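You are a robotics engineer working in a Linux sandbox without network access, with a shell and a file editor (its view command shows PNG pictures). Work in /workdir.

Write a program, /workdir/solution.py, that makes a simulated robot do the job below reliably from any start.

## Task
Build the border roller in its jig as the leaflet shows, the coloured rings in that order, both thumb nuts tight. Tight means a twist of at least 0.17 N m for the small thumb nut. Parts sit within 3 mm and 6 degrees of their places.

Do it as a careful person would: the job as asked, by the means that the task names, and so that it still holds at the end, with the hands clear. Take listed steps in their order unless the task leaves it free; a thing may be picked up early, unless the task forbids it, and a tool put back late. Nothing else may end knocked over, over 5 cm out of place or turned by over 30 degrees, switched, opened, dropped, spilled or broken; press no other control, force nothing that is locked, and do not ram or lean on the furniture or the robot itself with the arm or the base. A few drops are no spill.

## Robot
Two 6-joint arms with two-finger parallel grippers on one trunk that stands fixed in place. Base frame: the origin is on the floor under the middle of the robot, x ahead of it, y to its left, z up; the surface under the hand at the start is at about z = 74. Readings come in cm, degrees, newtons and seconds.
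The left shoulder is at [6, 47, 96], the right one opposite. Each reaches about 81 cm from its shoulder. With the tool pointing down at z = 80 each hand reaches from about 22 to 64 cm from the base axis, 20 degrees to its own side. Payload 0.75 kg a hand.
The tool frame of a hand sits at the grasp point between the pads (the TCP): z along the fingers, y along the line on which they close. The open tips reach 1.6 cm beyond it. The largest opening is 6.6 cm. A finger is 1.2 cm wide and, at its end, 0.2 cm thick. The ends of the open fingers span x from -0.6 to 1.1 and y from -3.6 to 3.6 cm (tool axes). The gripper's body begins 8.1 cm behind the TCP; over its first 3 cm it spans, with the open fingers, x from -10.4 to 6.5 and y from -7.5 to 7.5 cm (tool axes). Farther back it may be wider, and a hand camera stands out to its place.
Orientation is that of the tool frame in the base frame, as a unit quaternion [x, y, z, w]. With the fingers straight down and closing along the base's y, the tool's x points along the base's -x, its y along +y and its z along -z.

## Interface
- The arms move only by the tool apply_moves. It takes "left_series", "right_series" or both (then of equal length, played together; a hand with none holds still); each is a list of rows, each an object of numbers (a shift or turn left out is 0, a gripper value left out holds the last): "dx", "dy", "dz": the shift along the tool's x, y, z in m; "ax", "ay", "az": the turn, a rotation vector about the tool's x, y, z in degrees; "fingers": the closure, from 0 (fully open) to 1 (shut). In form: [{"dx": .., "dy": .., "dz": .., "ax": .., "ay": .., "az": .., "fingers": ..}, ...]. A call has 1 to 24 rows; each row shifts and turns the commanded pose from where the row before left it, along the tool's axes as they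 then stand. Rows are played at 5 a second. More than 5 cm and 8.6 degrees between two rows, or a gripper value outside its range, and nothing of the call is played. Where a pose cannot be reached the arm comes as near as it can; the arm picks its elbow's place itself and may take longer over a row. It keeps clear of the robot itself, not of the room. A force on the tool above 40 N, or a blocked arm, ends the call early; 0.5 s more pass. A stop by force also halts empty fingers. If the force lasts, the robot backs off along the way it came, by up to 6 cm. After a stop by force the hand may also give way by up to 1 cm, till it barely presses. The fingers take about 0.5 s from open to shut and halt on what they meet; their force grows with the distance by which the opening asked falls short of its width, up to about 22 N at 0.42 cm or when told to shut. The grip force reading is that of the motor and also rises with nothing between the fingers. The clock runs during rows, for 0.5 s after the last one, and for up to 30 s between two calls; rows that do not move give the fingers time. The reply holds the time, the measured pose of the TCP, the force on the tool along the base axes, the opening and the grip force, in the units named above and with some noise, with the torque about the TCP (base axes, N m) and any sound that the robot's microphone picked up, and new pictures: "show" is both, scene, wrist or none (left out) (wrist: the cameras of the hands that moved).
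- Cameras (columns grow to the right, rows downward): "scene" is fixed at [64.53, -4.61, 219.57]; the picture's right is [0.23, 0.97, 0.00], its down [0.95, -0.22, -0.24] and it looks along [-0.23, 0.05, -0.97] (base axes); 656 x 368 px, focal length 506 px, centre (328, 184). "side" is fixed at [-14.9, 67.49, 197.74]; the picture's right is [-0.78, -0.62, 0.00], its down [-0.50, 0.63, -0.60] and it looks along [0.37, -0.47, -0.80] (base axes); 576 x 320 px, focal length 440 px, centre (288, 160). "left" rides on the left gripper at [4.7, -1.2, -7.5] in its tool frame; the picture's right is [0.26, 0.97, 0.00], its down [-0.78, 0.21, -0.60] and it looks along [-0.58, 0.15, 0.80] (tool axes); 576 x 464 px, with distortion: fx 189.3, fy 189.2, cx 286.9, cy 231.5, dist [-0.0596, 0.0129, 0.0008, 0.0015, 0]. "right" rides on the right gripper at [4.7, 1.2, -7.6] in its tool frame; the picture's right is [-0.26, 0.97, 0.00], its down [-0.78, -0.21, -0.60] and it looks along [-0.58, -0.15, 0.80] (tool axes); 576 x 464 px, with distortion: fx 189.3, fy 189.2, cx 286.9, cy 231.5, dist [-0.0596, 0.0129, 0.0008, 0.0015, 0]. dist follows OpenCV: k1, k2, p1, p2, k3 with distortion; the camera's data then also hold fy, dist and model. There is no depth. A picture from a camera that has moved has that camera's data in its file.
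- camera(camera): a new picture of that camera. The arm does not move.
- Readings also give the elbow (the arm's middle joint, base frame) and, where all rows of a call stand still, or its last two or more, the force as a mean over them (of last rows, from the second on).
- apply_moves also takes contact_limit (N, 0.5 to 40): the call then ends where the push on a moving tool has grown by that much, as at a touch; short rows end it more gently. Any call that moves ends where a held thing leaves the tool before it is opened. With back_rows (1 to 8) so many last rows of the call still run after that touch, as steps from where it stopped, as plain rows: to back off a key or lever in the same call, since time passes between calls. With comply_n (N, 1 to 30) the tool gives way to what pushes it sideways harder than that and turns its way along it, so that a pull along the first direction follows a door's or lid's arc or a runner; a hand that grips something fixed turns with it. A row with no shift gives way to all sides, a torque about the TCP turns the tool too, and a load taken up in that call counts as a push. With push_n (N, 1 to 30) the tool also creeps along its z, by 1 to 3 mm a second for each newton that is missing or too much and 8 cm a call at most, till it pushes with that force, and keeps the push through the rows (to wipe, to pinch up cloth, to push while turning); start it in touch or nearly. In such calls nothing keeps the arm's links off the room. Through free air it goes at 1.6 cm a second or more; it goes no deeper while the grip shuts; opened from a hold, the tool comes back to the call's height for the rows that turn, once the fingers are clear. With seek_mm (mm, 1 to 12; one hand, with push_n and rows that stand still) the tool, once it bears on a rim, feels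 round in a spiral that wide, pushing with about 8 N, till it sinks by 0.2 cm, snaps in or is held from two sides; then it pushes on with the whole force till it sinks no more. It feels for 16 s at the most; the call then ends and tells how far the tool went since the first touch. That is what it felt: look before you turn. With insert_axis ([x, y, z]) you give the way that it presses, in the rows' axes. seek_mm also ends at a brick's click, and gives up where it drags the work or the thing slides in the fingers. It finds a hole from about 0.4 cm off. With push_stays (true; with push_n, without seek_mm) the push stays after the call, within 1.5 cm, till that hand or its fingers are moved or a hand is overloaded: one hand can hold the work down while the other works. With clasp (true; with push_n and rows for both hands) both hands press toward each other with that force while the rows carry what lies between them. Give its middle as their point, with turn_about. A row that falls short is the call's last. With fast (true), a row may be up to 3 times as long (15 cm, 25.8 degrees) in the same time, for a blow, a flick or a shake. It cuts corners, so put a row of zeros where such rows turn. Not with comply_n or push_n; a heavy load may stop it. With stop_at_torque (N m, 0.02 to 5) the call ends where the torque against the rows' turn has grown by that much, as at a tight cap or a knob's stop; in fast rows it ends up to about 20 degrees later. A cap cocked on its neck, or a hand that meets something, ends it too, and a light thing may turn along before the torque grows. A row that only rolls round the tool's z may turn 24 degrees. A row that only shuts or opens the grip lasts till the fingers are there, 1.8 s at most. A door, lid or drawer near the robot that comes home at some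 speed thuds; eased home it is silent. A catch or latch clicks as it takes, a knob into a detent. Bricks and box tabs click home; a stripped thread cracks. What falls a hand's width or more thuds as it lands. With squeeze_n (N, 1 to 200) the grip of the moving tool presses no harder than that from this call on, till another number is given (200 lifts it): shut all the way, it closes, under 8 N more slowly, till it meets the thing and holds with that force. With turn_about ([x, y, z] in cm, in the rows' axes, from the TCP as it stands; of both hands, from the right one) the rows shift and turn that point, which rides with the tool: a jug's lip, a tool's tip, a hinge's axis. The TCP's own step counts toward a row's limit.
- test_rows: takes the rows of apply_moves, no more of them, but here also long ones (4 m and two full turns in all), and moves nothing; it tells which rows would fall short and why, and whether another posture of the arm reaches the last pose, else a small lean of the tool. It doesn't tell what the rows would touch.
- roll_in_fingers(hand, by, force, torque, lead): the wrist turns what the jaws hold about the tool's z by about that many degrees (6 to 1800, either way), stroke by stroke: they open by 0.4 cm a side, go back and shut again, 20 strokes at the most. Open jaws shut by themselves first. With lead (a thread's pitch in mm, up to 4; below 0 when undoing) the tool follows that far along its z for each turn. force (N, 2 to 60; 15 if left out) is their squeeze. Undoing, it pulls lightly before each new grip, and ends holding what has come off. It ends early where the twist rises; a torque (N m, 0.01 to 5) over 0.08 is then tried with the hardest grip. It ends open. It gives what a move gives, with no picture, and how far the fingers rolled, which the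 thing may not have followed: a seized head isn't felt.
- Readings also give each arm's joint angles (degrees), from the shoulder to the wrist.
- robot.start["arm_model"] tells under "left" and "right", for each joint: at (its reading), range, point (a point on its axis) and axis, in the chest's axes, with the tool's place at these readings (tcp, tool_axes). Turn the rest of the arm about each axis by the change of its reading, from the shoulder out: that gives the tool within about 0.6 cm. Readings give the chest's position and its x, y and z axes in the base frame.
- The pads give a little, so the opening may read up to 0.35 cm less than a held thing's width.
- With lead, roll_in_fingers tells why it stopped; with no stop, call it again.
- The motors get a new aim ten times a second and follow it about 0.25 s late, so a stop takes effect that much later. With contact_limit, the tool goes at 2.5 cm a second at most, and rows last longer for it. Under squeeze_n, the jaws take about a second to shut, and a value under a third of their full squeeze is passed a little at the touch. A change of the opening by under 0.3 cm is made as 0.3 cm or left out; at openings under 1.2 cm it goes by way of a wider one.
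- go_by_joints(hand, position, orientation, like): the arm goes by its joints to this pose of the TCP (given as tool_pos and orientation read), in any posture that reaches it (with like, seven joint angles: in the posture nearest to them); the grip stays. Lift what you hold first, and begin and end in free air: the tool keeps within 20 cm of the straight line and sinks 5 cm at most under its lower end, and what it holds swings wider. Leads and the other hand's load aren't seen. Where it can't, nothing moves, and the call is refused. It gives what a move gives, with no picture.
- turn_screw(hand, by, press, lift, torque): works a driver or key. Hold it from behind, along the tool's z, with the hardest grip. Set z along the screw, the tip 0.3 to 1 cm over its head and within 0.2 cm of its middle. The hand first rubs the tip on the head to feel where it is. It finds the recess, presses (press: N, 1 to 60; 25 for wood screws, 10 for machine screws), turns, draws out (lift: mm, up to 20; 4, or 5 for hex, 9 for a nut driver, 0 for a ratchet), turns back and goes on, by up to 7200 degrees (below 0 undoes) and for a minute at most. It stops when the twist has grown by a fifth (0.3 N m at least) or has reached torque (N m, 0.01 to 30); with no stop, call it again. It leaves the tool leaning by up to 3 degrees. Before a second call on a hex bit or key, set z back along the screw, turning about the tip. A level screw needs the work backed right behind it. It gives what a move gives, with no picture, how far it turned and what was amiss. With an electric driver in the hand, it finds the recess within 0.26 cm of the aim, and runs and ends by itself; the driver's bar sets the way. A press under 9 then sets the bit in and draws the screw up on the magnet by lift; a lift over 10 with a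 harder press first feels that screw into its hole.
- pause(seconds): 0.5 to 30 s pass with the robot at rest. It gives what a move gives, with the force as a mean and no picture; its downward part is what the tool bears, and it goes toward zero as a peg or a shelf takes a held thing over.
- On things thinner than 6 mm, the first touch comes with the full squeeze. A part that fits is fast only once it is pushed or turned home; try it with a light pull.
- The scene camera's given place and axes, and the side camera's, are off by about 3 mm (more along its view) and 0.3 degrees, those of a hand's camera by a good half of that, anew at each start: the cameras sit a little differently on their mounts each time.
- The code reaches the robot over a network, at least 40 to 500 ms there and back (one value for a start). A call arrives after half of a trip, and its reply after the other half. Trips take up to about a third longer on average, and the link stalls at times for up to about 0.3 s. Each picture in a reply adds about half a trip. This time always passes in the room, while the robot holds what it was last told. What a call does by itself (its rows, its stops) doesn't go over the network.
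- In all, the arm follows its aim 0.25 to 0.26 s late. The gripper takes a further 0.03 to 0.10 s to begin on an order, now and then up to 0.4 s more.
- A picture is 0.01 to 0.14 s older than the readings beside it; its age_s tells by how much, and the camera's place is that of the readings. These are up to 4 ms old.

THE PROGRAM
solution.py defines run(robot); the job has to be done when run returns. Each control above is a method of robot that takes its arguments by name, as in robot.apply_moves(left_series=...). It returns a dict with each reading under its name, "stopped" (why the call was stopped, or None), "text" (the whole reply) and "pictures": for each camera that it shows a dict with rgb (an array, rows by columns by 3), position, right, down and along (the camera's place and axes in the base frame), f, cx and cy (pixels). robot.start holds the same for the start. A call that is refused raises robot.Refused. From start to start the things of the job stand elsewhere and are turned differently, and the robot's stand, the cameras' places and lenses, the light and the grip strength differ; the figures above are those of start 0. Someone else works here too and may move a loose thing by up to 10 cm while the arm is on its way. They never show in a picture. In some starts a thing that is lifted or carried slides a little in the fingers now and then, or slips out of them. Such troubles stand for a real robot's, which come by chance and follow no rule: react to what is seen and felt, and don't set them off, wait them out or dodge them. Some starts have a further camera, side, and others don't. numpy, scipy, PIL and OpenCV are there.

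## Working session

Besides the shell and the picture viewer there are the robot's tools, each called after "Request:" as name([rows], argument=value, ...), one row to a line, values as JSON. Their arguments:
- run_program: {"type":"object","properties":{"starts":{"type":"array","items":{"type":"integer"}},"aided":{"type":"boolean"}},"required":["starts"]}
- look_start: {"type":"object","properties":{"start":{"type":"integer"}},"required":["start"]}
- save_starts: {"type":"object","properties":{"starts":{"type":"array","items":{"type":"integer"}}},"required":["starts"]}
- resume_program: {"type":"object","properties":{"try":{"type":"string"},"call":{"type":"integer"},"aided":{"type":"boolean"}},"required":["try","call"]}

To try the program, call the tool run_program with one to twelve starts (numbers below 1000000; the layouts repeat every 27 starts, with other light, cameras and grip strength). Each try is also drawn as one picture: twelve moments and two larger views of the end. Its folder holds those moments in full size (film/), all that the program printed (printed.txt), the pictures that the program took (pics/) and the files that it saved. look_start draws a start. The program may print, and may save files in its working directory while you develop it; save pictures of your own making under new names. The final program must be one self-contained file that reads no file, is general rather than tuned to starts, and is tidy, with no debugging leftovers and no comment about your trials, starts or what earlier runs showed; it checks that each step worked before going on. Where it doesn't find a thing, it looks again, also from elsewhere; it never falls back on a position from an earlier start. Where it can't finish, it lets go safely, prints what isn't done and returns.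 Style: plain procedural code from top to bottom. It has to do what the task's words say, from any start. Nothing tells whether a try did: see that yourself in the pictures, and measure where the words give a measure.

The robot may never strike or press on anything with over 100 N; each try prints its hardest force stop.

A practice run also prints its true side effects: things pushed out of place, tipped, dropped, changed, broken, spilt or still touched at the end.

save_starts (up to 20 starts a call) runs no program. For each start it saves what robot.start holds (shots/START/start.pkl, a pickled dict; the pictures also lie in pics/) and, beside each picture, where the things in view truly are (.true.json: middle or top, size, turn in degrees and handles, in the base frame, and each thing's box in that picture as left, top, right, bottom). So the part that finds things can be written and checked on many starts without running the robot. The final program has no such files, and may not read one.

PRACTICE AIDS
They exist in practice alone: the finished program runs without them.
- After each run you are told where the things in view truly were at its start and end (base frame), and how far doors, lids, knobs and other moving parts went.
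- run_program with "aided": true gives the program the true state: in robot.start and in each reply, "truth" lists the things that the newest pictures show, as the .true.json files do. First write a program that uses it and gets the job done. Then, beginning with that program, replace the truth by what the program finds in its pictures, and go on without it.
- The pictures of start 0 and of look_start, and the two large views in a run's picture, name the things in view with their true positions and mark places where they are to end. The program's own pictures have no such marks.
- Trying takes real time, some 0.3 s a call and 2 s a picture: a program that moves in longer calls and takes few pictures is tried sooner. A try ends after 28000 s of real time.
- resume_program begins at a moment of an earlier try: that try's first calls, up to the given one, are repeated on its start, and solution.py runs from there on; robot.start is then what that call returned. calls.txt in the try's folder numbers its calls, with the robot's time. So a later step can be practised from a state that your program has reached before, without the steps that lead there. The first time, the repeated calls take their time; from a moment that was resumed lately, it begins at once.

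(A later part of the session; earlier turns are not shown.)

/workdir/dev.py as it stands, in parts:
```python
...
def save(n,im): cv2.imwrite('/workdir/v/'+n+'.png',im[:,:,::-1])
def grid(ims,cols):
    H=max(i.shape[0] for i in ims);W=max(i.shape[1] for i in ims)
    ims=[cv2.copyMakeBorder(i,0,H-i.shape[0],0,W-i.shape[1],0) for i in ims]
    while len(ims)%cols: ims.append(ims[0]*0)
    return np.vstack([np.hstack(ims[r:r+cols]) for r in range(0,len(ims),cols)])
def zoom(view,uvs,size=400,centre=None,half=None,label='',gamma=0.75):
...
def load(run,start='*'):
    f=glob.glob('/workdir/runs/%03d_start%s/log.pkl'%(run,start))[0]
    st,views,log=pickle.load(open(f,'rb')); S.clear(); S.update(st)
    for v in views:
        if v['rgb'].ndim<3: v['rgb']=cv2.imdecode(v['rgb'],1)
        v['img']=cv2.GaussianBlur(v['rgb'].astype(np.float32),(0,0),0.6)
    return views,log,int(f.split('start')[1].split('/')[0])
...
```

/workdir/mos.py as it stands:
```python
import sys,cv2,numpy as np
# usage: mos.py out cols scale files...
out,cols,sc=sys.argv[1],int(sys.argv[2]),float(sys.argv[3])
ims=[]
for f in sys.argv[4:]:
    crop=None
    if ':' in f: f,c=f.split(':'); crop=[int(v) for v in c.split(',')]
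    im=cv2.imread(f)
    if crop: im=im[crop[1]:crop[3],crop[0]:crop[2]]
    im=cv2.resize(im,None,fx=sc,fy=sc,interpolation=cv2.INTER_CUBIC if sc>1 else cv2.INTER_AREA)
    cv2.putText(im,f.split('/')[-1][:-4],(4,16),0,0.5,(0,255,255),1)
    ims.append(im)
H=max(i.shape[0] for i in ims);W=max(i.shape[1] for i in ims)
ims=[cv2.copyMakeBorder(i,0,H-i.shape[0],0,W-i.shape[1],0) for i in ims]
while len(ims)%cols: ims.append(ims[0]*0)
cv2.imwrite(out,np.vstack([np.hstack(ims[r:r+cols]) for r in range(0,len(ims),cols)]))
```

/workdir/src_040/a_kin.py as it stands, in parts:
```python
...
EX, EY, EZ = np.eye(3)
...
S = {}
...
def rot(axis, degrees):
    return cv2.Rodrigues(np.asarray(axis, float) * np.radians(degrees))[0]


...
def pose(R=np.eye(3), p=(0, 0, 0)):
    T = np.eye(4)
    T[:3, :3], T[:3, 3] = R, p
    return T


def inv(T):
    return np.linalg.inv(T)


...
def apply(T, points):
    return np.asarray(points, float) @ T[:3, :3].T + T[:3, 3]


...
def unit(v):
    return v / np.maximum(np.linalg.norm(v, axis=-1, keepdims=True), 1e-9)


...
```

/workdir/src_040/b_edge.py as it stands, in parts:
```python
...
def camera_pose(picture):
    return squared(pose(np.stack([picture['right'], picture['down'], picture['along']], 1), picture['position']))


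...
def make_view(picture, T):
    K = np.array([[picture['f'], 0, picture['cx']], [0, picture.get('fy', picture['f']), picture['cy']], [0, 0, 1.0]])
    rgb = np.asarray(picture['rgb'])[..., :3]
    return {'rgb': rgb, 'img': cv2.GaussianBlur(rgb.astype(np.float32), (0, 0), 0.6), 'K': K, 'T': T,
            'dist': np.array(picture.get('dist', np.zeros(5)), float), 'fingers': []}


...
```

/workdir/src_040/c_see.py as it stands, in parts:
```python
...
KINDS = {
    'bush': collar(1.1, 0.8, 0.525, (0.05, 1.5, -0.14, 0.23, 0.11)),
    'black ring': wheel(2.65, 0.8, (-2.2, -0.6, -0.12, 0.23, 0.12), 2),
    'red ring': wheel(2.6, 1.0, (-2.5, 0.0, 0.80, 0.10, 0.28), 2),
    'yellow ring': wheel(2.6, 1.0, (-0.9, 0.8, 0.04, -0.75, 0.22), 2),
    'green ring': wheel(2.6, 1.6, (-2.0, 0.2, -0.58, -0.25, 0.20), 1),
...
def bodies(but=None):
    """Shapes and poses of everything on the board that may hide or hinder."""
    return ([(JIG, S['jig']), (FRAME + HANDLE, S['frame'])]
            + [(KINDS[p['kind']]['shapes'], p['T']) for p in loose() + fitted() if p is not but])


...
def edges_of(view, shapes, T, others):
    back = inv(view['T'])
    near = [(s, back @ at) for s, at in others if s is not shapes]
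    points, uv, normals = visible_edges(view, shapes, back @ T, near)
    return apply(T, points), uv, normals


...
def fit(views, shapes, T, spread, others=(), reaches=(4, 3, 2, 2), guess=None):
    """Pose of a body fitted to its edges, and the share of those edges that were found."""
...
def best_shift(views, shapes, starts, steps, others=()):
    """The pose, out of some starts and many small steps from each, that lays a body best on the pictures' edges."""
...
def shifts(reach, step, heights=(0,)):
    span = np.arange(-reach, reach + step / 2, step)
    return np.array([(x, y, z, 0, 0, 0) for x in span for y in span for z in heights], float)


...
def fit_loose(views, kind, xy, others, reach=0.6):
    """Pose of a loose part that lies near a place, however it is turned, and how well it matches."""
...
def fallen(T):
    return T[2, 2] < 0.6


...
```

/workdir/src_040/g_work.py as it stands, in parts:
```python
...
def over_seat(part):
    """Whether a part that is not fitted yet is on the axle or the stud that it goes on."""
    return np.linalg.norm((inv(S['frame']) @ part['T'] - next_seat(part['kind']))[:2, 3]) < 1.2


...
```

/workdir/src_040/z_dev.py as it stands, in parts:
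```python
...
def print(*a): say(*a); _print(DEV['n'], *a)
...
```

View /workdir/v/a.png

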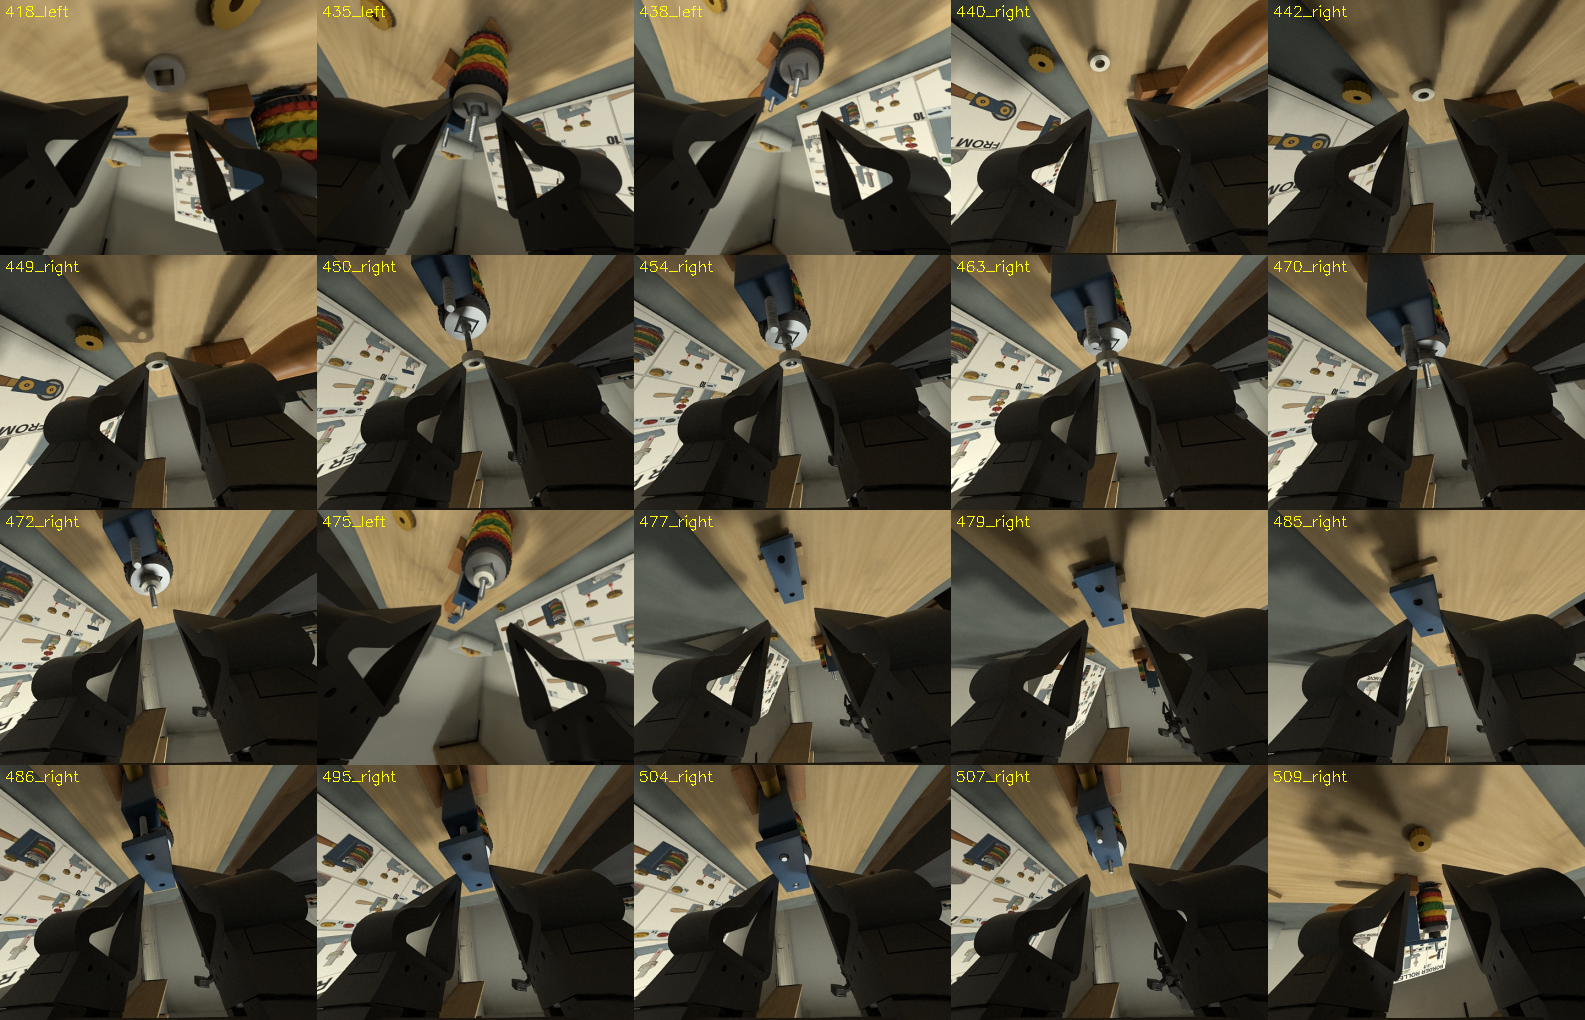

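View /workdir/v/b.png

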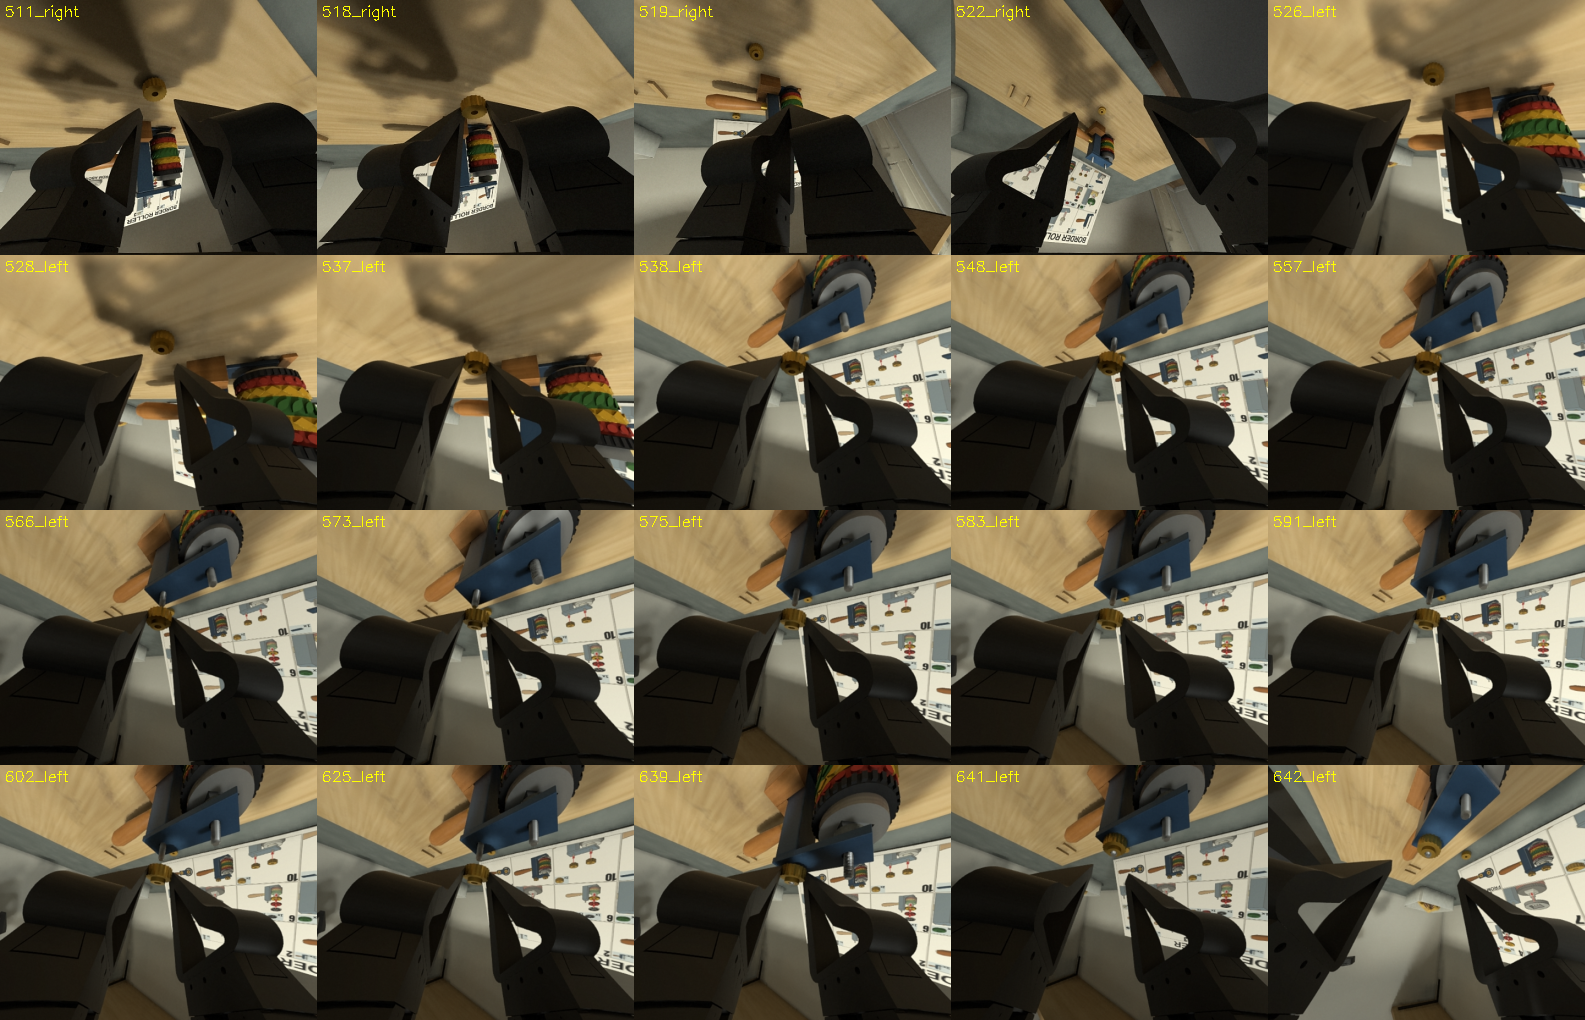

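```bash
cd /workdir && P=runs/040_start41/pics; python mos.py v/a.png 5 2.2 $P/509_right.png:230,80,370,200 $P/511_right.png:210,100,350,220 $P/518_right.png:220,130,360,250 $P/519_right.png:150,30,290,150 $P/526_left.png:230,70,370,190 $P/528_left.png:220,100,360,220 $P/537_left.png:220,140,360,260 $P/538_left.png:220,120,360,240 $P/639_left.png:220,130,360,250 $P/641_left.png:220,90,360,210 $P/642_left.png:220,90,360,210 $P/643_left.png:220,90,360,210 $P/1154_left.png:220,90,360,210 $P/1187_left.png:220,120,360,240 $P/3297_left.png:220,120,360,240; python mos.py v/b.png 5 0.55 $P/{725_right,727_right,735_right,736_right,746_right,774_right,826_right,831_right,832_right,837_right,839_right,845_right,944_right,945_right,951_right,1060_right,1066_right,1145_right,1147_left,1148_left}.png
```

```text
(no output)
```

View /workdir/v/a.png

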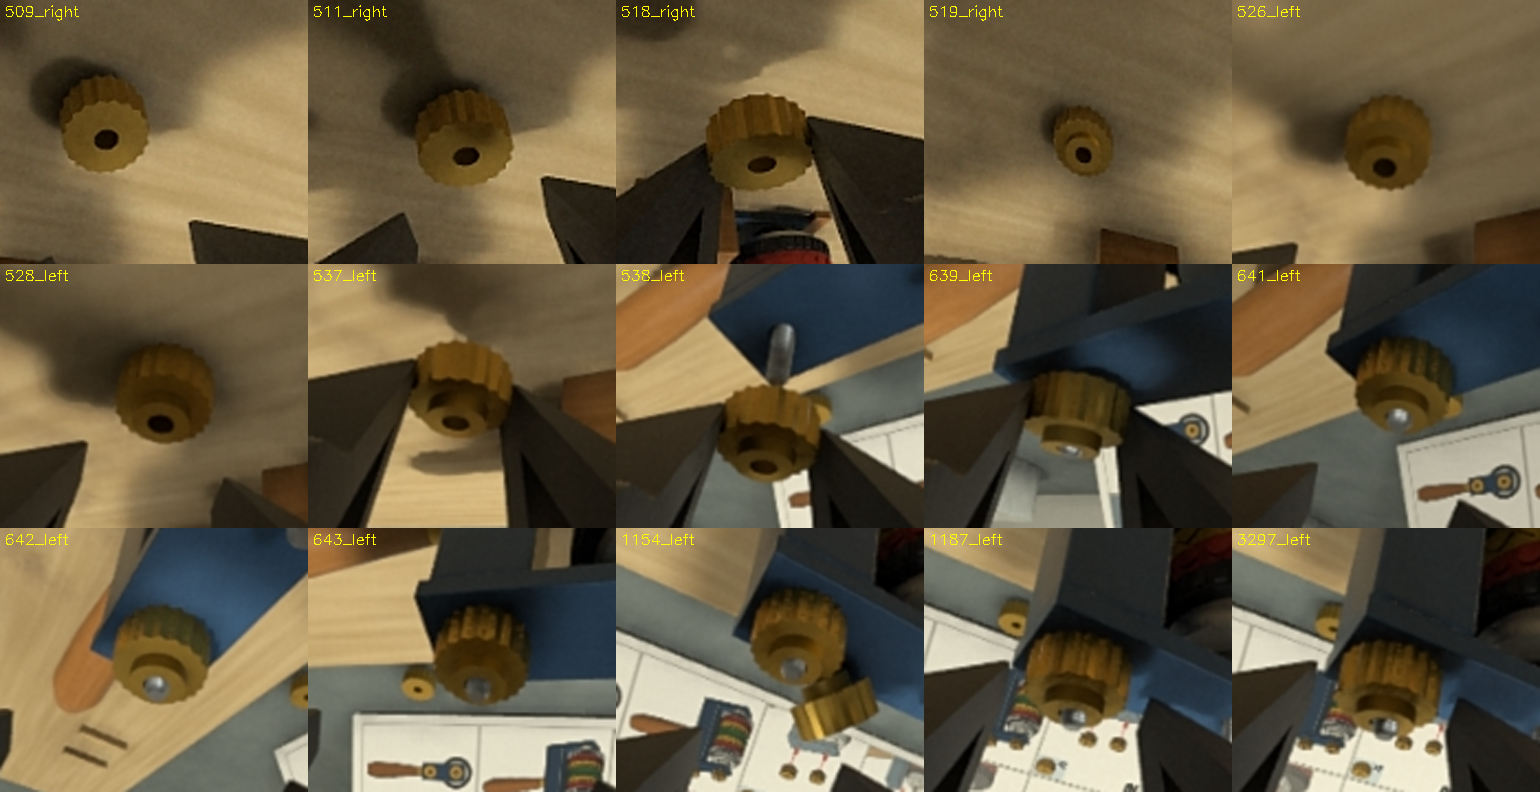

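View /workdir/v/b.png

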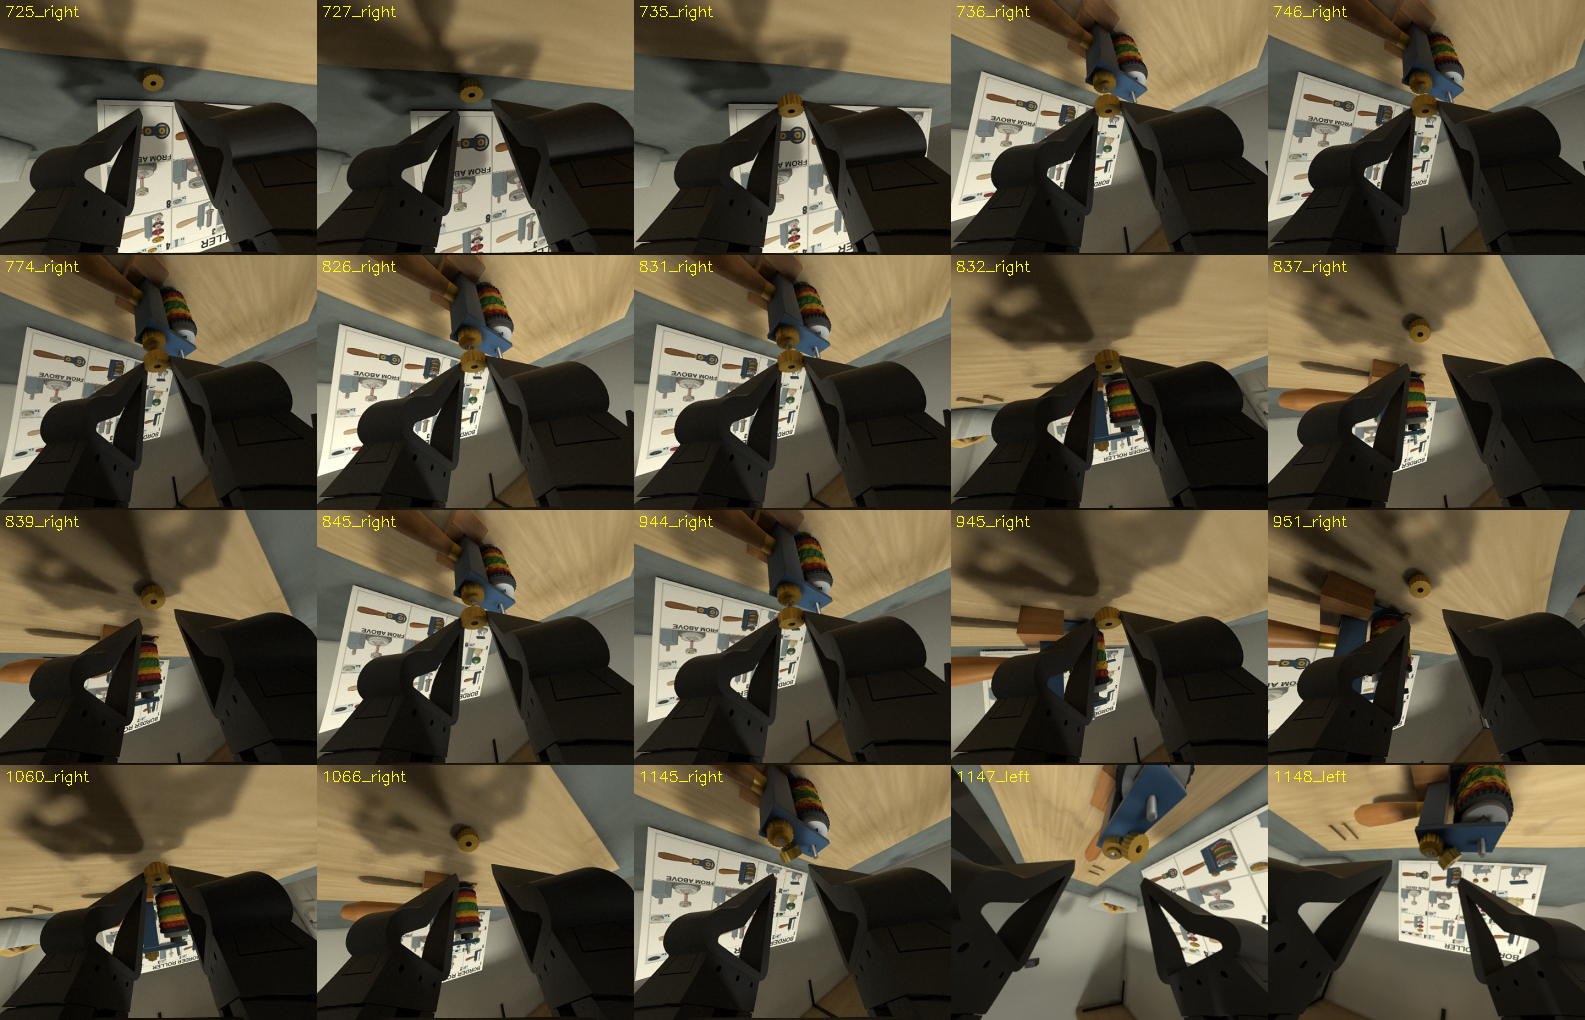

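```bash
cd /workdir && grep -h "Setback" runs/039_*/printed.txt; cat src/x_topple3.py; cat dev.py; cat t44.py; ls runs | tail -45 | tr '\n' ' '; nproc
```

```text
129 Setback: the fingers missed the black ring
186 Setback: the fingers missed the red ring
704 Setback: the nut has slipped in the right hand
737 Setback: the nut is out of reach
770 Setback: the nut is out of reach
805 Setback: the nut is not on the frame
838 Setback: the nut is out of reach
873 Setback: the nut is not on the frame
906 Setback: the nut is out of reach
939 Setback: the nut is out of reach
973 Setback: the nut is out of reach
1008 Setback: the nut is not on the frame
260 Setback: the red ring is not where it was
371 Setback: the end disc has slipped in the left hand
292 Setback: the fingers missed the red ring
192 Setback: the green ring is not where it was
360 Setback: the end disc has slipped in the right hand
49 Setback: the core is not where it was
127 Setback: the black ring is not where it was
189 Setback: the yellow ring is not where it was
def topple(kind, rng, edge=False):
    part = loose(kind)[0]
    merit, hand, G = max([(m, h, G) for p in [part] for h in SIDE for m, G in grasps(h, p, (40, 50), obstacles(p))], key=lambda o: o[0], default=(0, None, None))
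    if hand is None: merit, hand, G = plan_moving(part, obstacles(part))
    if hand is None: return None
    take(hand, part, G)
    arm = S[hand]; points = obstacles(part)
    pieces = hand_pieces(wide(kind)) + [load_piece(part, arm['grip'])]
    pts = outline(KINDS[kind]['shapes'], np.zeros(3), 0.5)[0]
    for k in range(20000):
        spot = apply(S['board'], [rng.uniform(-14, 14), rng.uniform(-30, 30), 0])
        tilt = rng.uniform(55, 90) if kind == 'core' else rng.uniform(75, 95)
        R = rot(EZ, rng.uniform(0, 360)) @ rot(inv(arm['grip'])[:3, 1], tilt * rng.choice([-1, 1]))
        T = pose(R, spot + (0.8 - (pts @ R.T)[:, 2].min()) * EZ)
        if rate(hand, T @ inv(arm['grip']), 5, pieces, points) > 0.4 and np.linalg.norm(points[:, :2] - spot[:2], axis=1).min() > 4: break
    else:
        put_down(hand, free_spot(hand, part, G)); return None
    travel(hand, shifted(T, 4 * EZ) @ inv(arm['grip']))
    glide(hand, T @ inv(arm['grip']))
    let_go(hand); lift(hand, 5)
    say('toppled', kind, T[:3, 3], T[:3, 2])
    lose(part)
    return T[:3, 3]


def dev_run(robot):
    global work
    def work():
        rng = np.random.default_rng(int(abs(robot.start['left_tool_pos'][0]) * 1000))
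        for kind in ('nut', 'bush', 'core'):
            others = loose(kind)[1:]
            try:
                place = topple(kind, rng)
            except Trouble as t:
                say('trouble', t); free_hands()
            checkpoint(kind)
            for k in range(6):
                try:
                    free_hands()
                    if S['lost_at'] is not None:
                        place, S['lost_at'] = S['lost_at'], None
                        search(place)
                    down = [p for p in loose(kind) if not any(p is o for o in others)]
                    if not down: break
                    relocate(down[0])
                    if not fallen(down[0]['T']): say('STOOD', kind, down[0]['T'][:3, 3]); break
                except Trouble as t:
                    print('Setback:', t)
        for hand in SIDE: park(hand)
        checkpoint('end')
    _run(Spy(robot))
import pickle,sys,json,glob,time
for _f in sorted(glob.glob('/workdir/src/[a-k]_*.py')): exec(compile(open(_f).read(),_f,'exec'))
from scipy.optimize import least_squares
np.set_printoptions(linewidth=200,suppress=True,precision=2,legacy='1.25')
def save(n,im): cv2.imwrite('/workdir/v/'+n+'.png',im[:,:,::-1])
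def grid(ims,cols):
    H=max(i.shape[0] for i in ims);W=max(i.shape[1] for i in ims)
    ims=[cv2.copyMakeBorder(i,0,H-i.shape[0],0,W-i.shape[1],0) for i in ims]
    while len(ims)%cols: ims.append(ims[0]*0)
    return np.vstack([np.hstack(ims[r:r+cols]) for r in range(0,len(ims),cols)])
def zoom(view,uvs,size=400,centre=None,half=None,label='',gamma=0.75):
    if not isinstance(uvs,list): uvs=[uvs]
    if centre is None or half is None: al=np.concatenate(uvs)
    if centre is None: centre=(al.min(0)+al.max(0))/2
    if half is None: half=max((al.max(0)-al.min(0)).max()/2+10,20)
    sc=size/2/half
    A=np.array([[sc,0,size/2-sc*centre[0]],[0,sc,size/2-sc*centre[1]]])
    im=cv2.warpAffine(view['rgb'],A,(size,size),flags=cv2.INTER_CUBIC)
    im=(255*(im/255.)**gamma).astype(np.uint8)
    for uv,col in zip(uvs,[(0,255,0),(255,0,255),(0,255,255),(255,255,0),(255,128,0)]*4):
        for u,v in uv@A[:,:2].T+A[:,2]:
            if abs(u)<3000 and abs(v)<3000: cv2.circle(im,(int(round(u)),int(round(v))),1,col,-1)
    cv2.putText(im,str(label),(3,13),0,0.45,(255,255,0),1)
    return im
def load(run,start='*'):
    f=glob.glob('/workdir/runs/%03d_start%s/log.pkl'%(run,start))[0]
    st,views,log=pickle.load(open(f,'rb')); S.clear(); S.update(st)
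    for v in views:
        if v['rgb'].ndim<3: v['rgb']=cv2.imdecode(v['rgb'],1)
        v['img']=cv2.GaussianBlur(v['rgb'].astype(np.float32),(0,0),0.6)
    return views,log,int(f.split('start')[1].split('/')[0])
def truth(s): return json.load(open(f'/workdir/shots/{s%27}/pics/000_scene.true.json'))['things']
from dev import *
run,s,a,b=map(int,sys.argv[1:5])
V,log,_=load(run,s)
v0=[v for v in V if v['n']<=a][-1]; S.clear(); S.update(v0['S'])
tips=corners((-0.1,0.7),(0,),(1.6,))
for n,name,kw,r in log:
    if a<=n<=b and name!='camera':
        hand=kw.get('hand') or ('left' if 'left_series' in kw else 'right')
        T=tool_pose(hand,read_joints(hand,r)); t=apply(T,tips); t=t[np.argmin(t[:,2])]
        print(n,name,len(kw.get(hand+'_series',[])),'tip',t,'lean %.0f'%np.degrees(np.arccos(-T[2,2])),'w',r[hand+'_width'],'F',r[hand+'_force'])
033_start7 034_start5 035_start1 035_start12 035_start2 035_start4 035_start8 035_start9 036_start1 036_start12 036_start14 036_start2 036_start4 036_start9 037_start1 037_start12 037_start14 037_start9 038_start12 038_start14 038_start9 039_start26 039_start27 039_start29 039_start30 039_start31 039_start35 039_start37 039_start39 039_start40 039_start42 039_start47 039_start49 040_start28 040_start32 040_start33 040_start34 040_start36 040_start38 040_start41 040_start43 040_start44 040_start45 040_start46 040_start48 2
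```

```bash
cd /workdir && for s in 28 36 38 43 32; do echo start $s; ls runs/040_start$s/pics | grep png | sed 's/.png//' | sort -n | awk -F_ '{printf "%s%s ", $1, substr($2,1,1)}' | fold -w 220; echo; done
```

```text
start 28
000l 000r 000s 000s 006s 007r 008r 010r 011r 013r 014r 016r 019l 020l 022l 023l 025l 026l 028l 029l 032l 038l 039l 045l 055l 063l 075l 084l 091l 094l 096l 098l 103l 104l 110l 119l 128l 136l 140l 141l 144l 154l 156l 163l 
166l 167l 170l 175l 176l 188l 192l 193l 195l 202l 203l 213l 225l 228l 231r 233r 239r 242r 251r 255r 258l 260l 269l 271l 276l 277l 280l 284l 285l 293l 297l 300r 302r 311r 313r 321r 325r 326r 328r 334r 335r 345r 357r 367r 
370r 372r 374r 381r 384r 394r 396r 398l 400l 407l 408l 416l 424l 426l 429r 431r 438r 439r 448r 458r 467r 470r 472r 474r 479r 480r 490r 497r 500r 501r 519r 534r 546r 559r 574r 589r 607r 627r 646r 651r 656r 658r 661r 670r 
672r 677r 678r 680r 692l 693l 696l 700l 701l 709l 712l 713l 730l 745l 757l 770l 785l 798l 816l 834l 851l 858l 862l 
start 36
000l 000r 000s 000s 006s 007r 008r 010r 011r 013r 014r 015r 018l 020l 021l 023l 024l 026l 027l 029l 032l 040l 042l 052l 062l 072l 083l 091l 094l 095l 098l 107l 108l 118l 128l 138l 148l 154l 157l 160l 162l 171l 174l 185l 
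188l 190l 193l 198l 200l 207l 210l 211l 214l 221l 222l 230l 233l 236r 238r 242r 243r 249r 251l 253l 261l 262l 269l 272l 273l 276l 280l 282l 287l 288l 291l 295l 296l 306l 316l 319l 321l 323l 328l 330l 340l 350l 353l 355r 
357r 364r 365r 369r 371l 373l 382l 383l 392l 401l 405l 408r 410r 414r 416r 426r 428r 432l 434l 444l 446l 451l 452l 454l 460l 461l 469l 478l 487l 494l 496l 498r 501r 508r 509r 518r 527r 530r 531r 534r 541r 542r 551r 559r 
562r 564l 582l 595l 607l 620l 635l 649l 662l 670l 675l 693l 699l 705l 709r 711r 721r 722r 725r 734r 736r 741r 744l 746l 751l 752l 761l 771l 774l 775l 792l 810l 824l 837l 853l 866l 879l 885l 891l 
start 38
000l 000r 000s 000s 006s 007r 008r 010r 011r 013r 014r 016r 019l 020l 022l 023l 025l 026l 028l 031l 033l 038l 041l 047l 056l 060l 062l 064l 069l 071l 074l 084l 087l 089l 092l 100l 101l 111l 115l 116l 118l 125l 126l 136l 
149l 160l 172l 181l 184l 186l 188l 195l 198l 210l 213l 215r 218r 225r 226r 232r 234l 236l 244l 245l 258l 264l 267l 268l 271l 279l 281l 292l 301l 304l 306l 308l 314l 315l 325l 328l 330r 332r 336r 339r 348r 351r 353r 356r 
363r 365r 374r 377r 378r 380r 384r 385r 394r 404r 412r 415r 417l 419r 422r 427r 428r 437r 445r 449r 450r 452r 457r 458r 467r 470r 471r 489r 502r 515r 530r 542r 555r 573r 578r 595r 613r 631r 638r 642r 644r 647r 654r 655r 
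664r 672r 674r 676l 694l 708l 721l 733l 746l 759l 777l 794l 811l 821l 825l 832l 
start 43
000l 000r 000s 000s 006s 007r 008r 010r 011r 013r 014r 016r 019l 020l 022l 023l 025l 026l 028l 029l 032l 038l 039l 048l 055l 058l 060l 063l 069l 070l 079l 090l 093l 095l 098l 103l 106l 111l 114l 116l 121l 124l 136l 139l 
140l 143l 150l 151l 162l 173l 183l 186l 187l 190l 195l 196l 208l 211l 214r 216r 221r 222r 228r 231l 233l 242l 244l 255l 263l 266l 268l 270l 277l 279l 290l 298l 308l 317l 325l 333l 345l 349l 351l 354r 356r 363r 364r 371r 
375r 377r 379r 386r 388r 399r 408r 418r 421r 423r 425r 432r 434r 444r 446r 449l 451l 459l 462l 467l 472l 475l 478l 480r 482r 491r 492r 501r 509r 512r 516l 518l 526l 527l 536l 538l 540r 558r 575r 588r 602r 617r 630r 643r 
650r 657r 659r 661r 671r 672r 674r 684r 686r 691r 692r 694r 700r 701r 711r 720r 730r 737r 739r 741l 758l 771l 785l 801l 813l 828l 840l 844l 848l 
start 32
000l 000r 000s 000s 006s 007r 008r 010r 011r 013r 014r 016r 019l 020l 022l 023l 025l 026l 028l 031r 034r 040r 041r 046r 051l 053l 061l 062l 066l 075l 079l 080l 082l 094l 095l 098l 108l 109l 112l 114l 116l 121l 122l 126l 
136l 140l 141l 144l 149l 152l 158l 161l 163l 165l 170l 171l 184l 193l 196l 199l 201l 208l 210l 220l 223l 226r 228r 235r 236r 241r 244l 246l 252l 253l 262l 274l 277l 278l 280l 287l 288l 298l 311l 317l 321l 323r 325r 331r 
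332r 338r 341l 343l 351l 353l 360l 368l 372l 373l 375l 382l 384l 392l 395l 398r 400r 406r 409r 418r 420r 422r 424r 428r 431r 434r 437r 439r 441r 443r 448r 449r 458r 461r 462r 464r 468r 469r 478r 488r 494r 497r 498r 516r 
528r 541r 554r 567r 581r 599r 616r 634r 639r 644r 646r 648r 657r 658r 667r 676r 679r 681l 698l 712l 724l 737l 749l 762l 779l 796l 814l 818l 
```

```bash
cd /workdir && C=190,70,390,250; A=runs/040_start28/pics; B=runs/040_start36/pics; D=runs/040_start38/pics; E=runs/040_start43/pics; python mos.py v/a.png 7 1.1 $A/{656_right,658_right,661_right,670_right,672_right,677_right,678_right}.png:$C $A/{680_right,692_left,693_left,696_left,700_left,701_left,709_left}.png:$C $B/{662_left,670_left,675_left,693_left,699_left,705_left,709_right}.png:$C $B/{711_right,721_right,722_right,725_right,734_right,736_right,741_right}.png:$C $D/{542_right,555_right,573_right,578_right,595_right,613_right,638_right}.png:$C $E/{657_right,659_right,661_right,671_right,672_right,674_right,684_right}.png:$C
```

```text
(no output)
```

View /workdir/v/a.png

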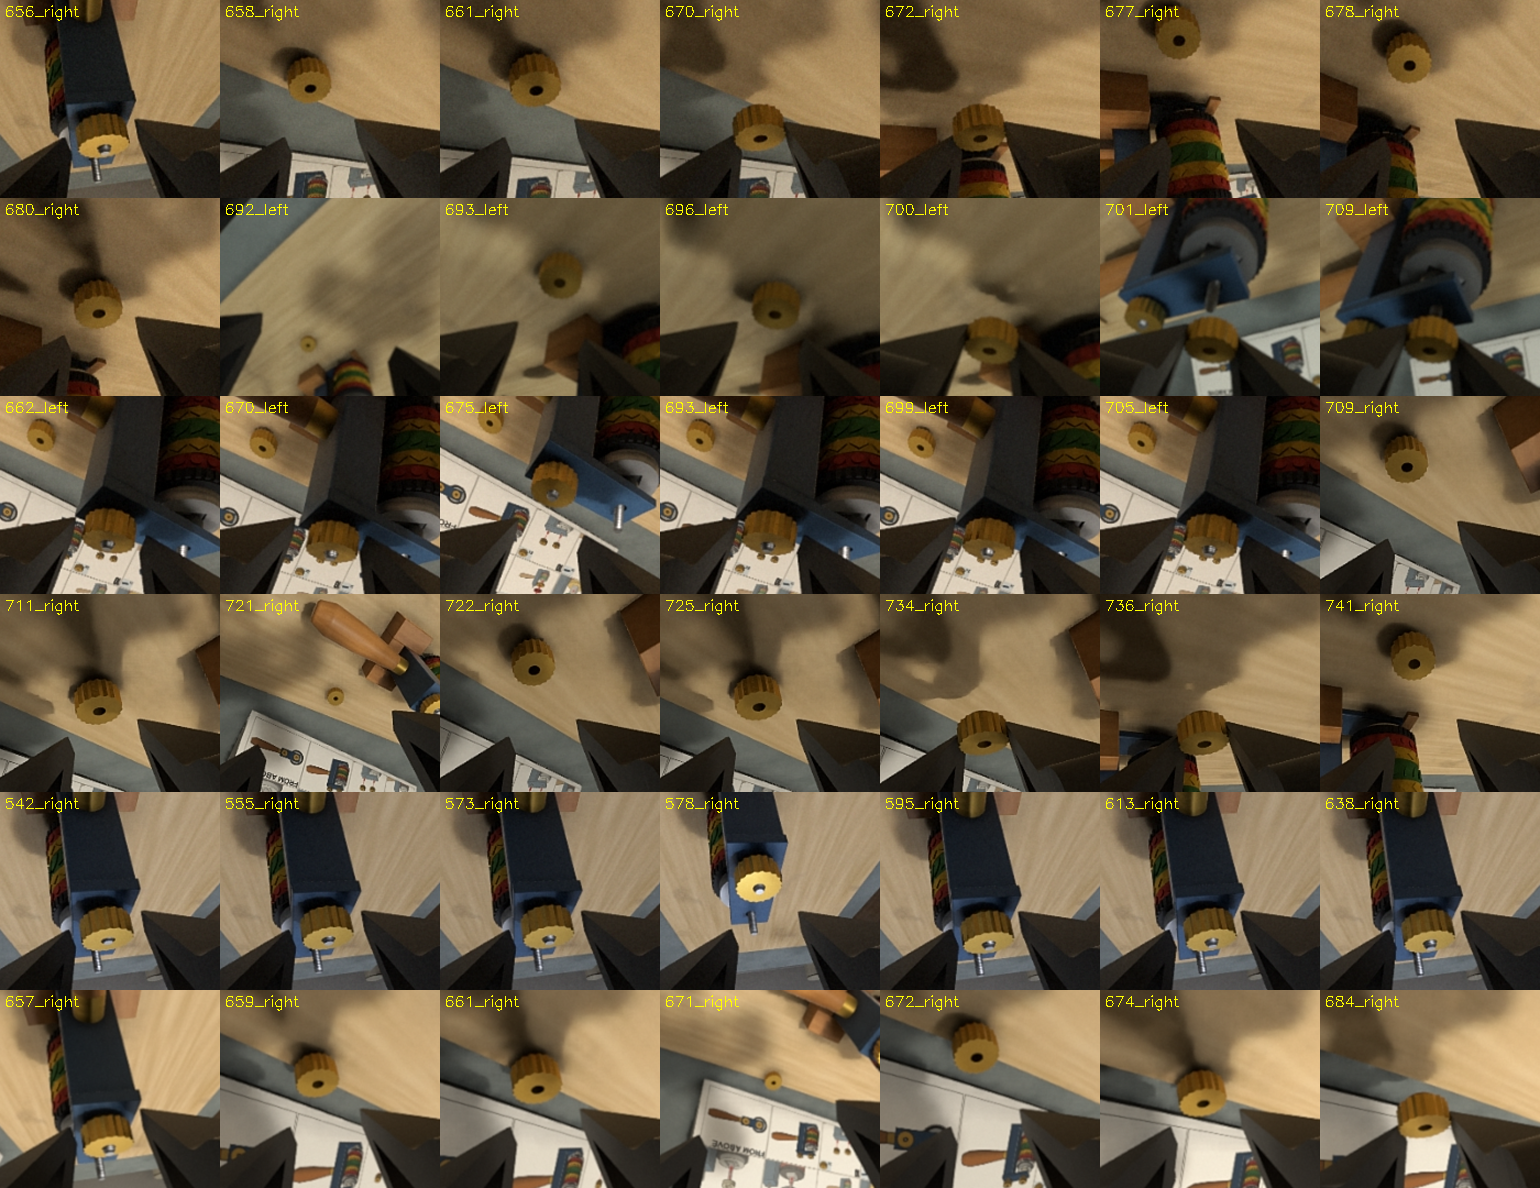

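```bash
cd /workdir && sh() { awk -v a=$2 -v b=$3 '$1>=a && $1<=b {printf "%s:%.1f%s ", $1, $2-p, ($4=="apply_moves"?"":"(" $4 ")")} {p=$2} END {print ""}' runs/040_start$1/calls.txt; }; head -8 runs/040_start28/calls.txt; ls runs/040_start28/pics | head -20 | tr '\n' ' '; echo; sh 28 625 665; sh 36 615 690; sh 38 525 550; sh 43 615 650
cat > t62.py <<'E'
from dev import *
import pickle
for f in sorted(glob.glob('runs/039_*/log.pkl')):
    st,views,log=pickle.load(open(f,'rb'))
    W=[];prev=None
    for n,name,kw,r in log:
        if name=='apply_moves':
            h='left' if 'left_series' in kw else 'right'
            rows=kw[h+'_series']
            if rows[0].get('fingers')==1.0 and len(rows)==2 and prev and abs(prev[h+'_width']-3.3)<0.2: W.append((r[h+'_width'],r['clock']-prev['clock']))
        if 'left_width' in r: prev=r
    W=np.array(W); print(f,len(W),np.sort(W[:,0])[[0,1,2,len(W)//2,-3,-2,-1]],np.sort(W[:,1])[[0,len(W)//2,-1]])
E
python t62.py
```

```text
1 0.8 s go_by_joints
2 1.6 s go_by_joints
3 6.0 s apply_moves
4 9.2 s apply_moves
5 9.3 s camera
6 13.4 s apply_moves
7 16.1 s apply_moves
8 19.0 s apply_moves
000_left.json 000_left.png 000_right.json 000_right.png 000_scene.json 000_scene.png 000_side.json 000_side.png 006_scene.json 006_scene.png 007_right.json 007_right.png 008_right.json 008_right.png 010_right.json 010_right.png 011_right.json 011_right.png 013_right.json 013_right.png 
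625:0.9(go_by_joints) 626:1.9 627:1.1 628:1.0 629:2.1 630:1.0 631:1.0 632:0.8 633:1.1 634:1.6 635:1.6 636:5.5 637:0.8 638:4.5 639:5.5 640:0.9(go_by_joints) 641:1.6 642:1.6 643:0.8 644:1.2 645:1.8 646:3.7 647:2.2 648:1.0 649:0.8 650:1.1 651:0.8 652:1.4 653:1.2 654:0.9 655:1.1 656:1.2 657:1.6 658:4.9 659:1.2(go_by_joints) 660:2.6 661:1.2 662:1.0 663:1.2 664:1.2 665:1.0 
615:0.9 616:1.2 617:2.4 618:1.4 619:1.0 620:1.4 621:1.2 622:1.5 623:1.8(go_by_joints) 624:2.0 625:1.3 626:1.2 627:1.0 628:1.0 629:1.0 630:0.9 631:1.0 632:1.2 633:1.0 634:1.0 635:1.0 636:1.1 637:1.0 638:1.0 639:5.4 640:1.2 641:0.8 642:1.2 643:1.2 644:1.2 645:1.6 646:1.4 647:0.8 648:1.2 649:1.2 650:2.0 651:1.6 652:1.8 653:9.5 654:5.4 655:0.8 656:0.9(go_by_joints) 657:1.7 658:1.1 659:1.0 660:2.0 661:0.9 662:0.8 663:1.0 664:1.0 665:1.2 666:1.6 667:2.4 668:8.2 669:0.9(go_by_joints) 670:1.8 671:1.1 672:1.0 673:1.4 674:0.8 675:0.8 676:0.8 677:0.8 678:1.2 679:1.8 680:5.6 681:1.5 682:1.9 683:0.8 684:0.8 685:1.2 686:2.2 687:7.1 688:1.4 689:4.6 690:0.9(go_by_joints) 
525:1.7 526:1.8(go_by_joints) 527:2.2 528:1.3 529:1.1 530:1.2 531:1.1 532:1.1 533:1.0 534:1.1 535:1.4 536:1.1 537:1.1 538:1.0 539:1.1 540:1.1 541:1.1 542:5.5 543:1.7 544:1.3 545:1.0 546:1.1 547:1.1 548:1.2 549:1.1 550:1.1 
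615:1.6 616:2.2 617:7.1 618:0.9(go_by_joints) 619:1.6 620:1.1 621:1.0 622:1.8 623:1.0 624:1.0 625:1.0 626:1.0 627:1.1 628:1.8 629:5.6 630:1.2 631:1.7 632:1.0 633:1.0 634:1.6 635:2.0 636:5.7 637:0.9(go_by_joints) 638:1.6 639:1.2 640:1.6 641:1.0 642:0.8 643:1.2 644:1.8 645:3.9 646:2.1 647:0.8 648:1.0 649:1.2 650:1.0 
runs/039_start26/log.pkl 42 [1.91 2.22 2.22 2.22 2.26 2.26 2.26] [1.1 1.2 2.2]
runs/039_start27/log.pkl 43 [1.91 2.24 2.24 2.24 2.28 2.28 2.28] [1.1 1.2 2.2]
runs/039_start29/log.pkl 42 [1.92 2.24 2.24 2.24 2.27 2.27 2.27] [1.3 1.4 2.5]
runs/039_start30/log.pkl 28 [1.92 2.24 2.24 2.24 2.27 2.27 2.27] [1.2 1.3 2.2]
runs/039_start31/log.pkl 52 [1.93 2.24 2.24 2.24 2.27 2.27 2.27] [1.3 1.4 2.3]
runs/039_start35/log.pkl 43 [1.91 2.24 2.24 2.24 2.27 2.27 2.29] [1.1 1.2 1.8]
runs/039_start37/log.pkl 44 [1.92 2.24 2.24 2.24 2.27 2.27 2.27] [1.2 1.3 1.9]
runs/039_start39/log.pkl 41 [1.92 2.24 2.24 2.24 2.27 2.3  2.3 ] [1.2 1.3 2.6]
runs/039_start40/log.pkl 43 [1.91 2.24 2.24 2.24 2.27 2.27 2.27] [1.1 1.2 1.8]
runs/039_start42/log.pkl 42 [1.91 2.23 2.23 2.23 2.27 2.3  2.3 ] [1.1 1.2 2.2]
runs/039_start47/log.pkl 42 [1.92 2.24 2.24 2.24 2.27 2.27 2.3 ] [1.4 1.5 2.6]
runs/039_start49/log.pkl 55 [1.91 2.23 2.23 2.23 2.26 2.28 2.28] [1.3 1.4 2.3]
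```

```bash
cd /workdir && cat > t63.py <<'E'
from dev import *
FLIP=pose(rot(EY,180),1.4*EZ)
sh=KINDS['nut']['shapes']
ims=[]
for name,uv,z in [('509_right',(277,136),75.6),('511_right',(281,162),75.6),('519_right',(246,94),75.6),('526_left',(301,135),75.6),('528_left',(295,158),75.6),('725_right',(279,146),74.7),('727_right',(282,167),74.7),('839_right',(279,160),75.6)]:
    p=json.load(open(f'runs/040_start41/pics/{name}.json')); p['rgb']=cv2.imread(f'runs/040_start41/pics/{name}.png')[:,:,::-1].copy()
    v=make_view(p,camera_pose(p))
    x=cv2.undistortPoints(np.array([[uv]],float),v['K'],v['dist'])[0,0]; d=v['T'][:3,:3]@np.r_[x,1]; c=v['T'][:3,3]+d*(z-v['T'][2,3])/d[2]
    out=[]
    for F in (np.eye(4),FLIP):
        best=(None,0)
        for s in np.arange(-1.5,1.6,0.5):
            T=pose(p=c-0.7*EZ+s*unit(d))@F
            T=best_shift([v],sh,[T],shifts(0.5,0.1))
            r=fit([v],sh,T,(0.5,0.5,0.3,3,3,10),(),(3,2,2))
            if r[1]>best[1]: best=r
        out.append(best); ims.append(zoom(v,edges_of(v,sh,best[0],())[1],200,label='%s %.2f'%(name,best[1])))
    print(name,[round(o[1],2) for o in out])
save('a',grid(ims,8))
E
python t63.py
cat > t64.py <<'E'
from dev import *
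FLIP=pose(rot(EY,180),1.4*EZ)
sh=KINDS['nut']['shapes']
R=[]
for run,starts in ((39,(26,27,29,30,31,35,37,39,40,42,47,49)),):
  for s in starts:
    V,log,_=load(run,s); row=[]
    for v in V:
        S.clear(); S.update(v['S'])
        for p in S['parts']:
            if p['kind']!='nut' or p['state']!='loose' or fallen(p['T']) or over_seat(p): continue
            c=apply(inv(v['T']),p['T'][:3,3])
            if np.linalg.norm(c)<17 and np.hypot(*c[:2])/c[2]<0.7 and abs(v['width']-3.26)<0.4:
                o=bodies(p); T,m=fit_loose([v],'nut',p['T'][:2,3],o,0.8)
                U=best_shift([v],sh,[T@FLIP],shifts(0.4,0.1),o); U,m2=fit([v],sh,U,(0.5,0.5,0.15,.3,.3,10),o,(3,2,2))
                row.append('%.2f/%.2f'%(m,m2)); R.append((m,m2))
    print(s,' '.join(row))
R=np.array(R); print(np.sort(R[:,1]-R[:,0])[-10:])
E
python t64.py
```

```text
509_right [0.7, 0.43]
511_right [0.68, 0.44]
519_right [0.22, 0.2]
526_left [0.53, 0.44]
528_left [0.56, 0.42]
725_right [0.74, 0.43]
727_right [0.69, 0.42]
839_right [0.67, 0.4]
26 0.48/0.31 0.60/0.43 0.57/0.34 0.57/0.34 0.55/0.31 0.60/0.36
27 0.71/0.37 0.61/0.51 0.00/0.00 0.00/0.00 0.61/0.38 0.60/0.37 0.64/0.42 0.72/0.40
29 0.60/0.35 0.58/0.34 0.00/0.00 0.71/0.46 0.72/0.44
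30 0.66/0.43 0.66/0.40 0.69/0.41 0.71/0.47
31 0.00/0.00 0.59/0.46 0.67/0.44 0.66/0.36 0.71/0.43 0.74/0.46
35 0.00/0.00 0.00/0.00 0.61/0.38 0.62/0.38 0.68/0.44 0.71/0.46
37 0.67/0.27 0.00/0.00 0.00/0.00 0.61/0.37 0.62/0.39 0.72/0.45 0.63/0.37
39 0.65/0.54 0.49/0.27 0.58/0.33 0.64/0.53 0.00/0.00 0.68/0.42 0.70/0.43 0.65/0.39 0.67/0.40
40 0.59/0.34 0.60/0.36 0.69/0.44 0.71/0.41
42 0.00/0.00 0.69/0.42 0.00/0.00 0.68/0.42 0.58/0.35 0.63/0.37
47 0.00/0.00 0.67/0.40 0.64/0.36 0.65/0.39 0.66/0.36
49 0.00/0.00 0.68/0.41 0.63/0.36 0.71/0.45 0.74/0.48
[0. 0. 0. 0. 0. 0. 0. 0. 0. 0.]
```

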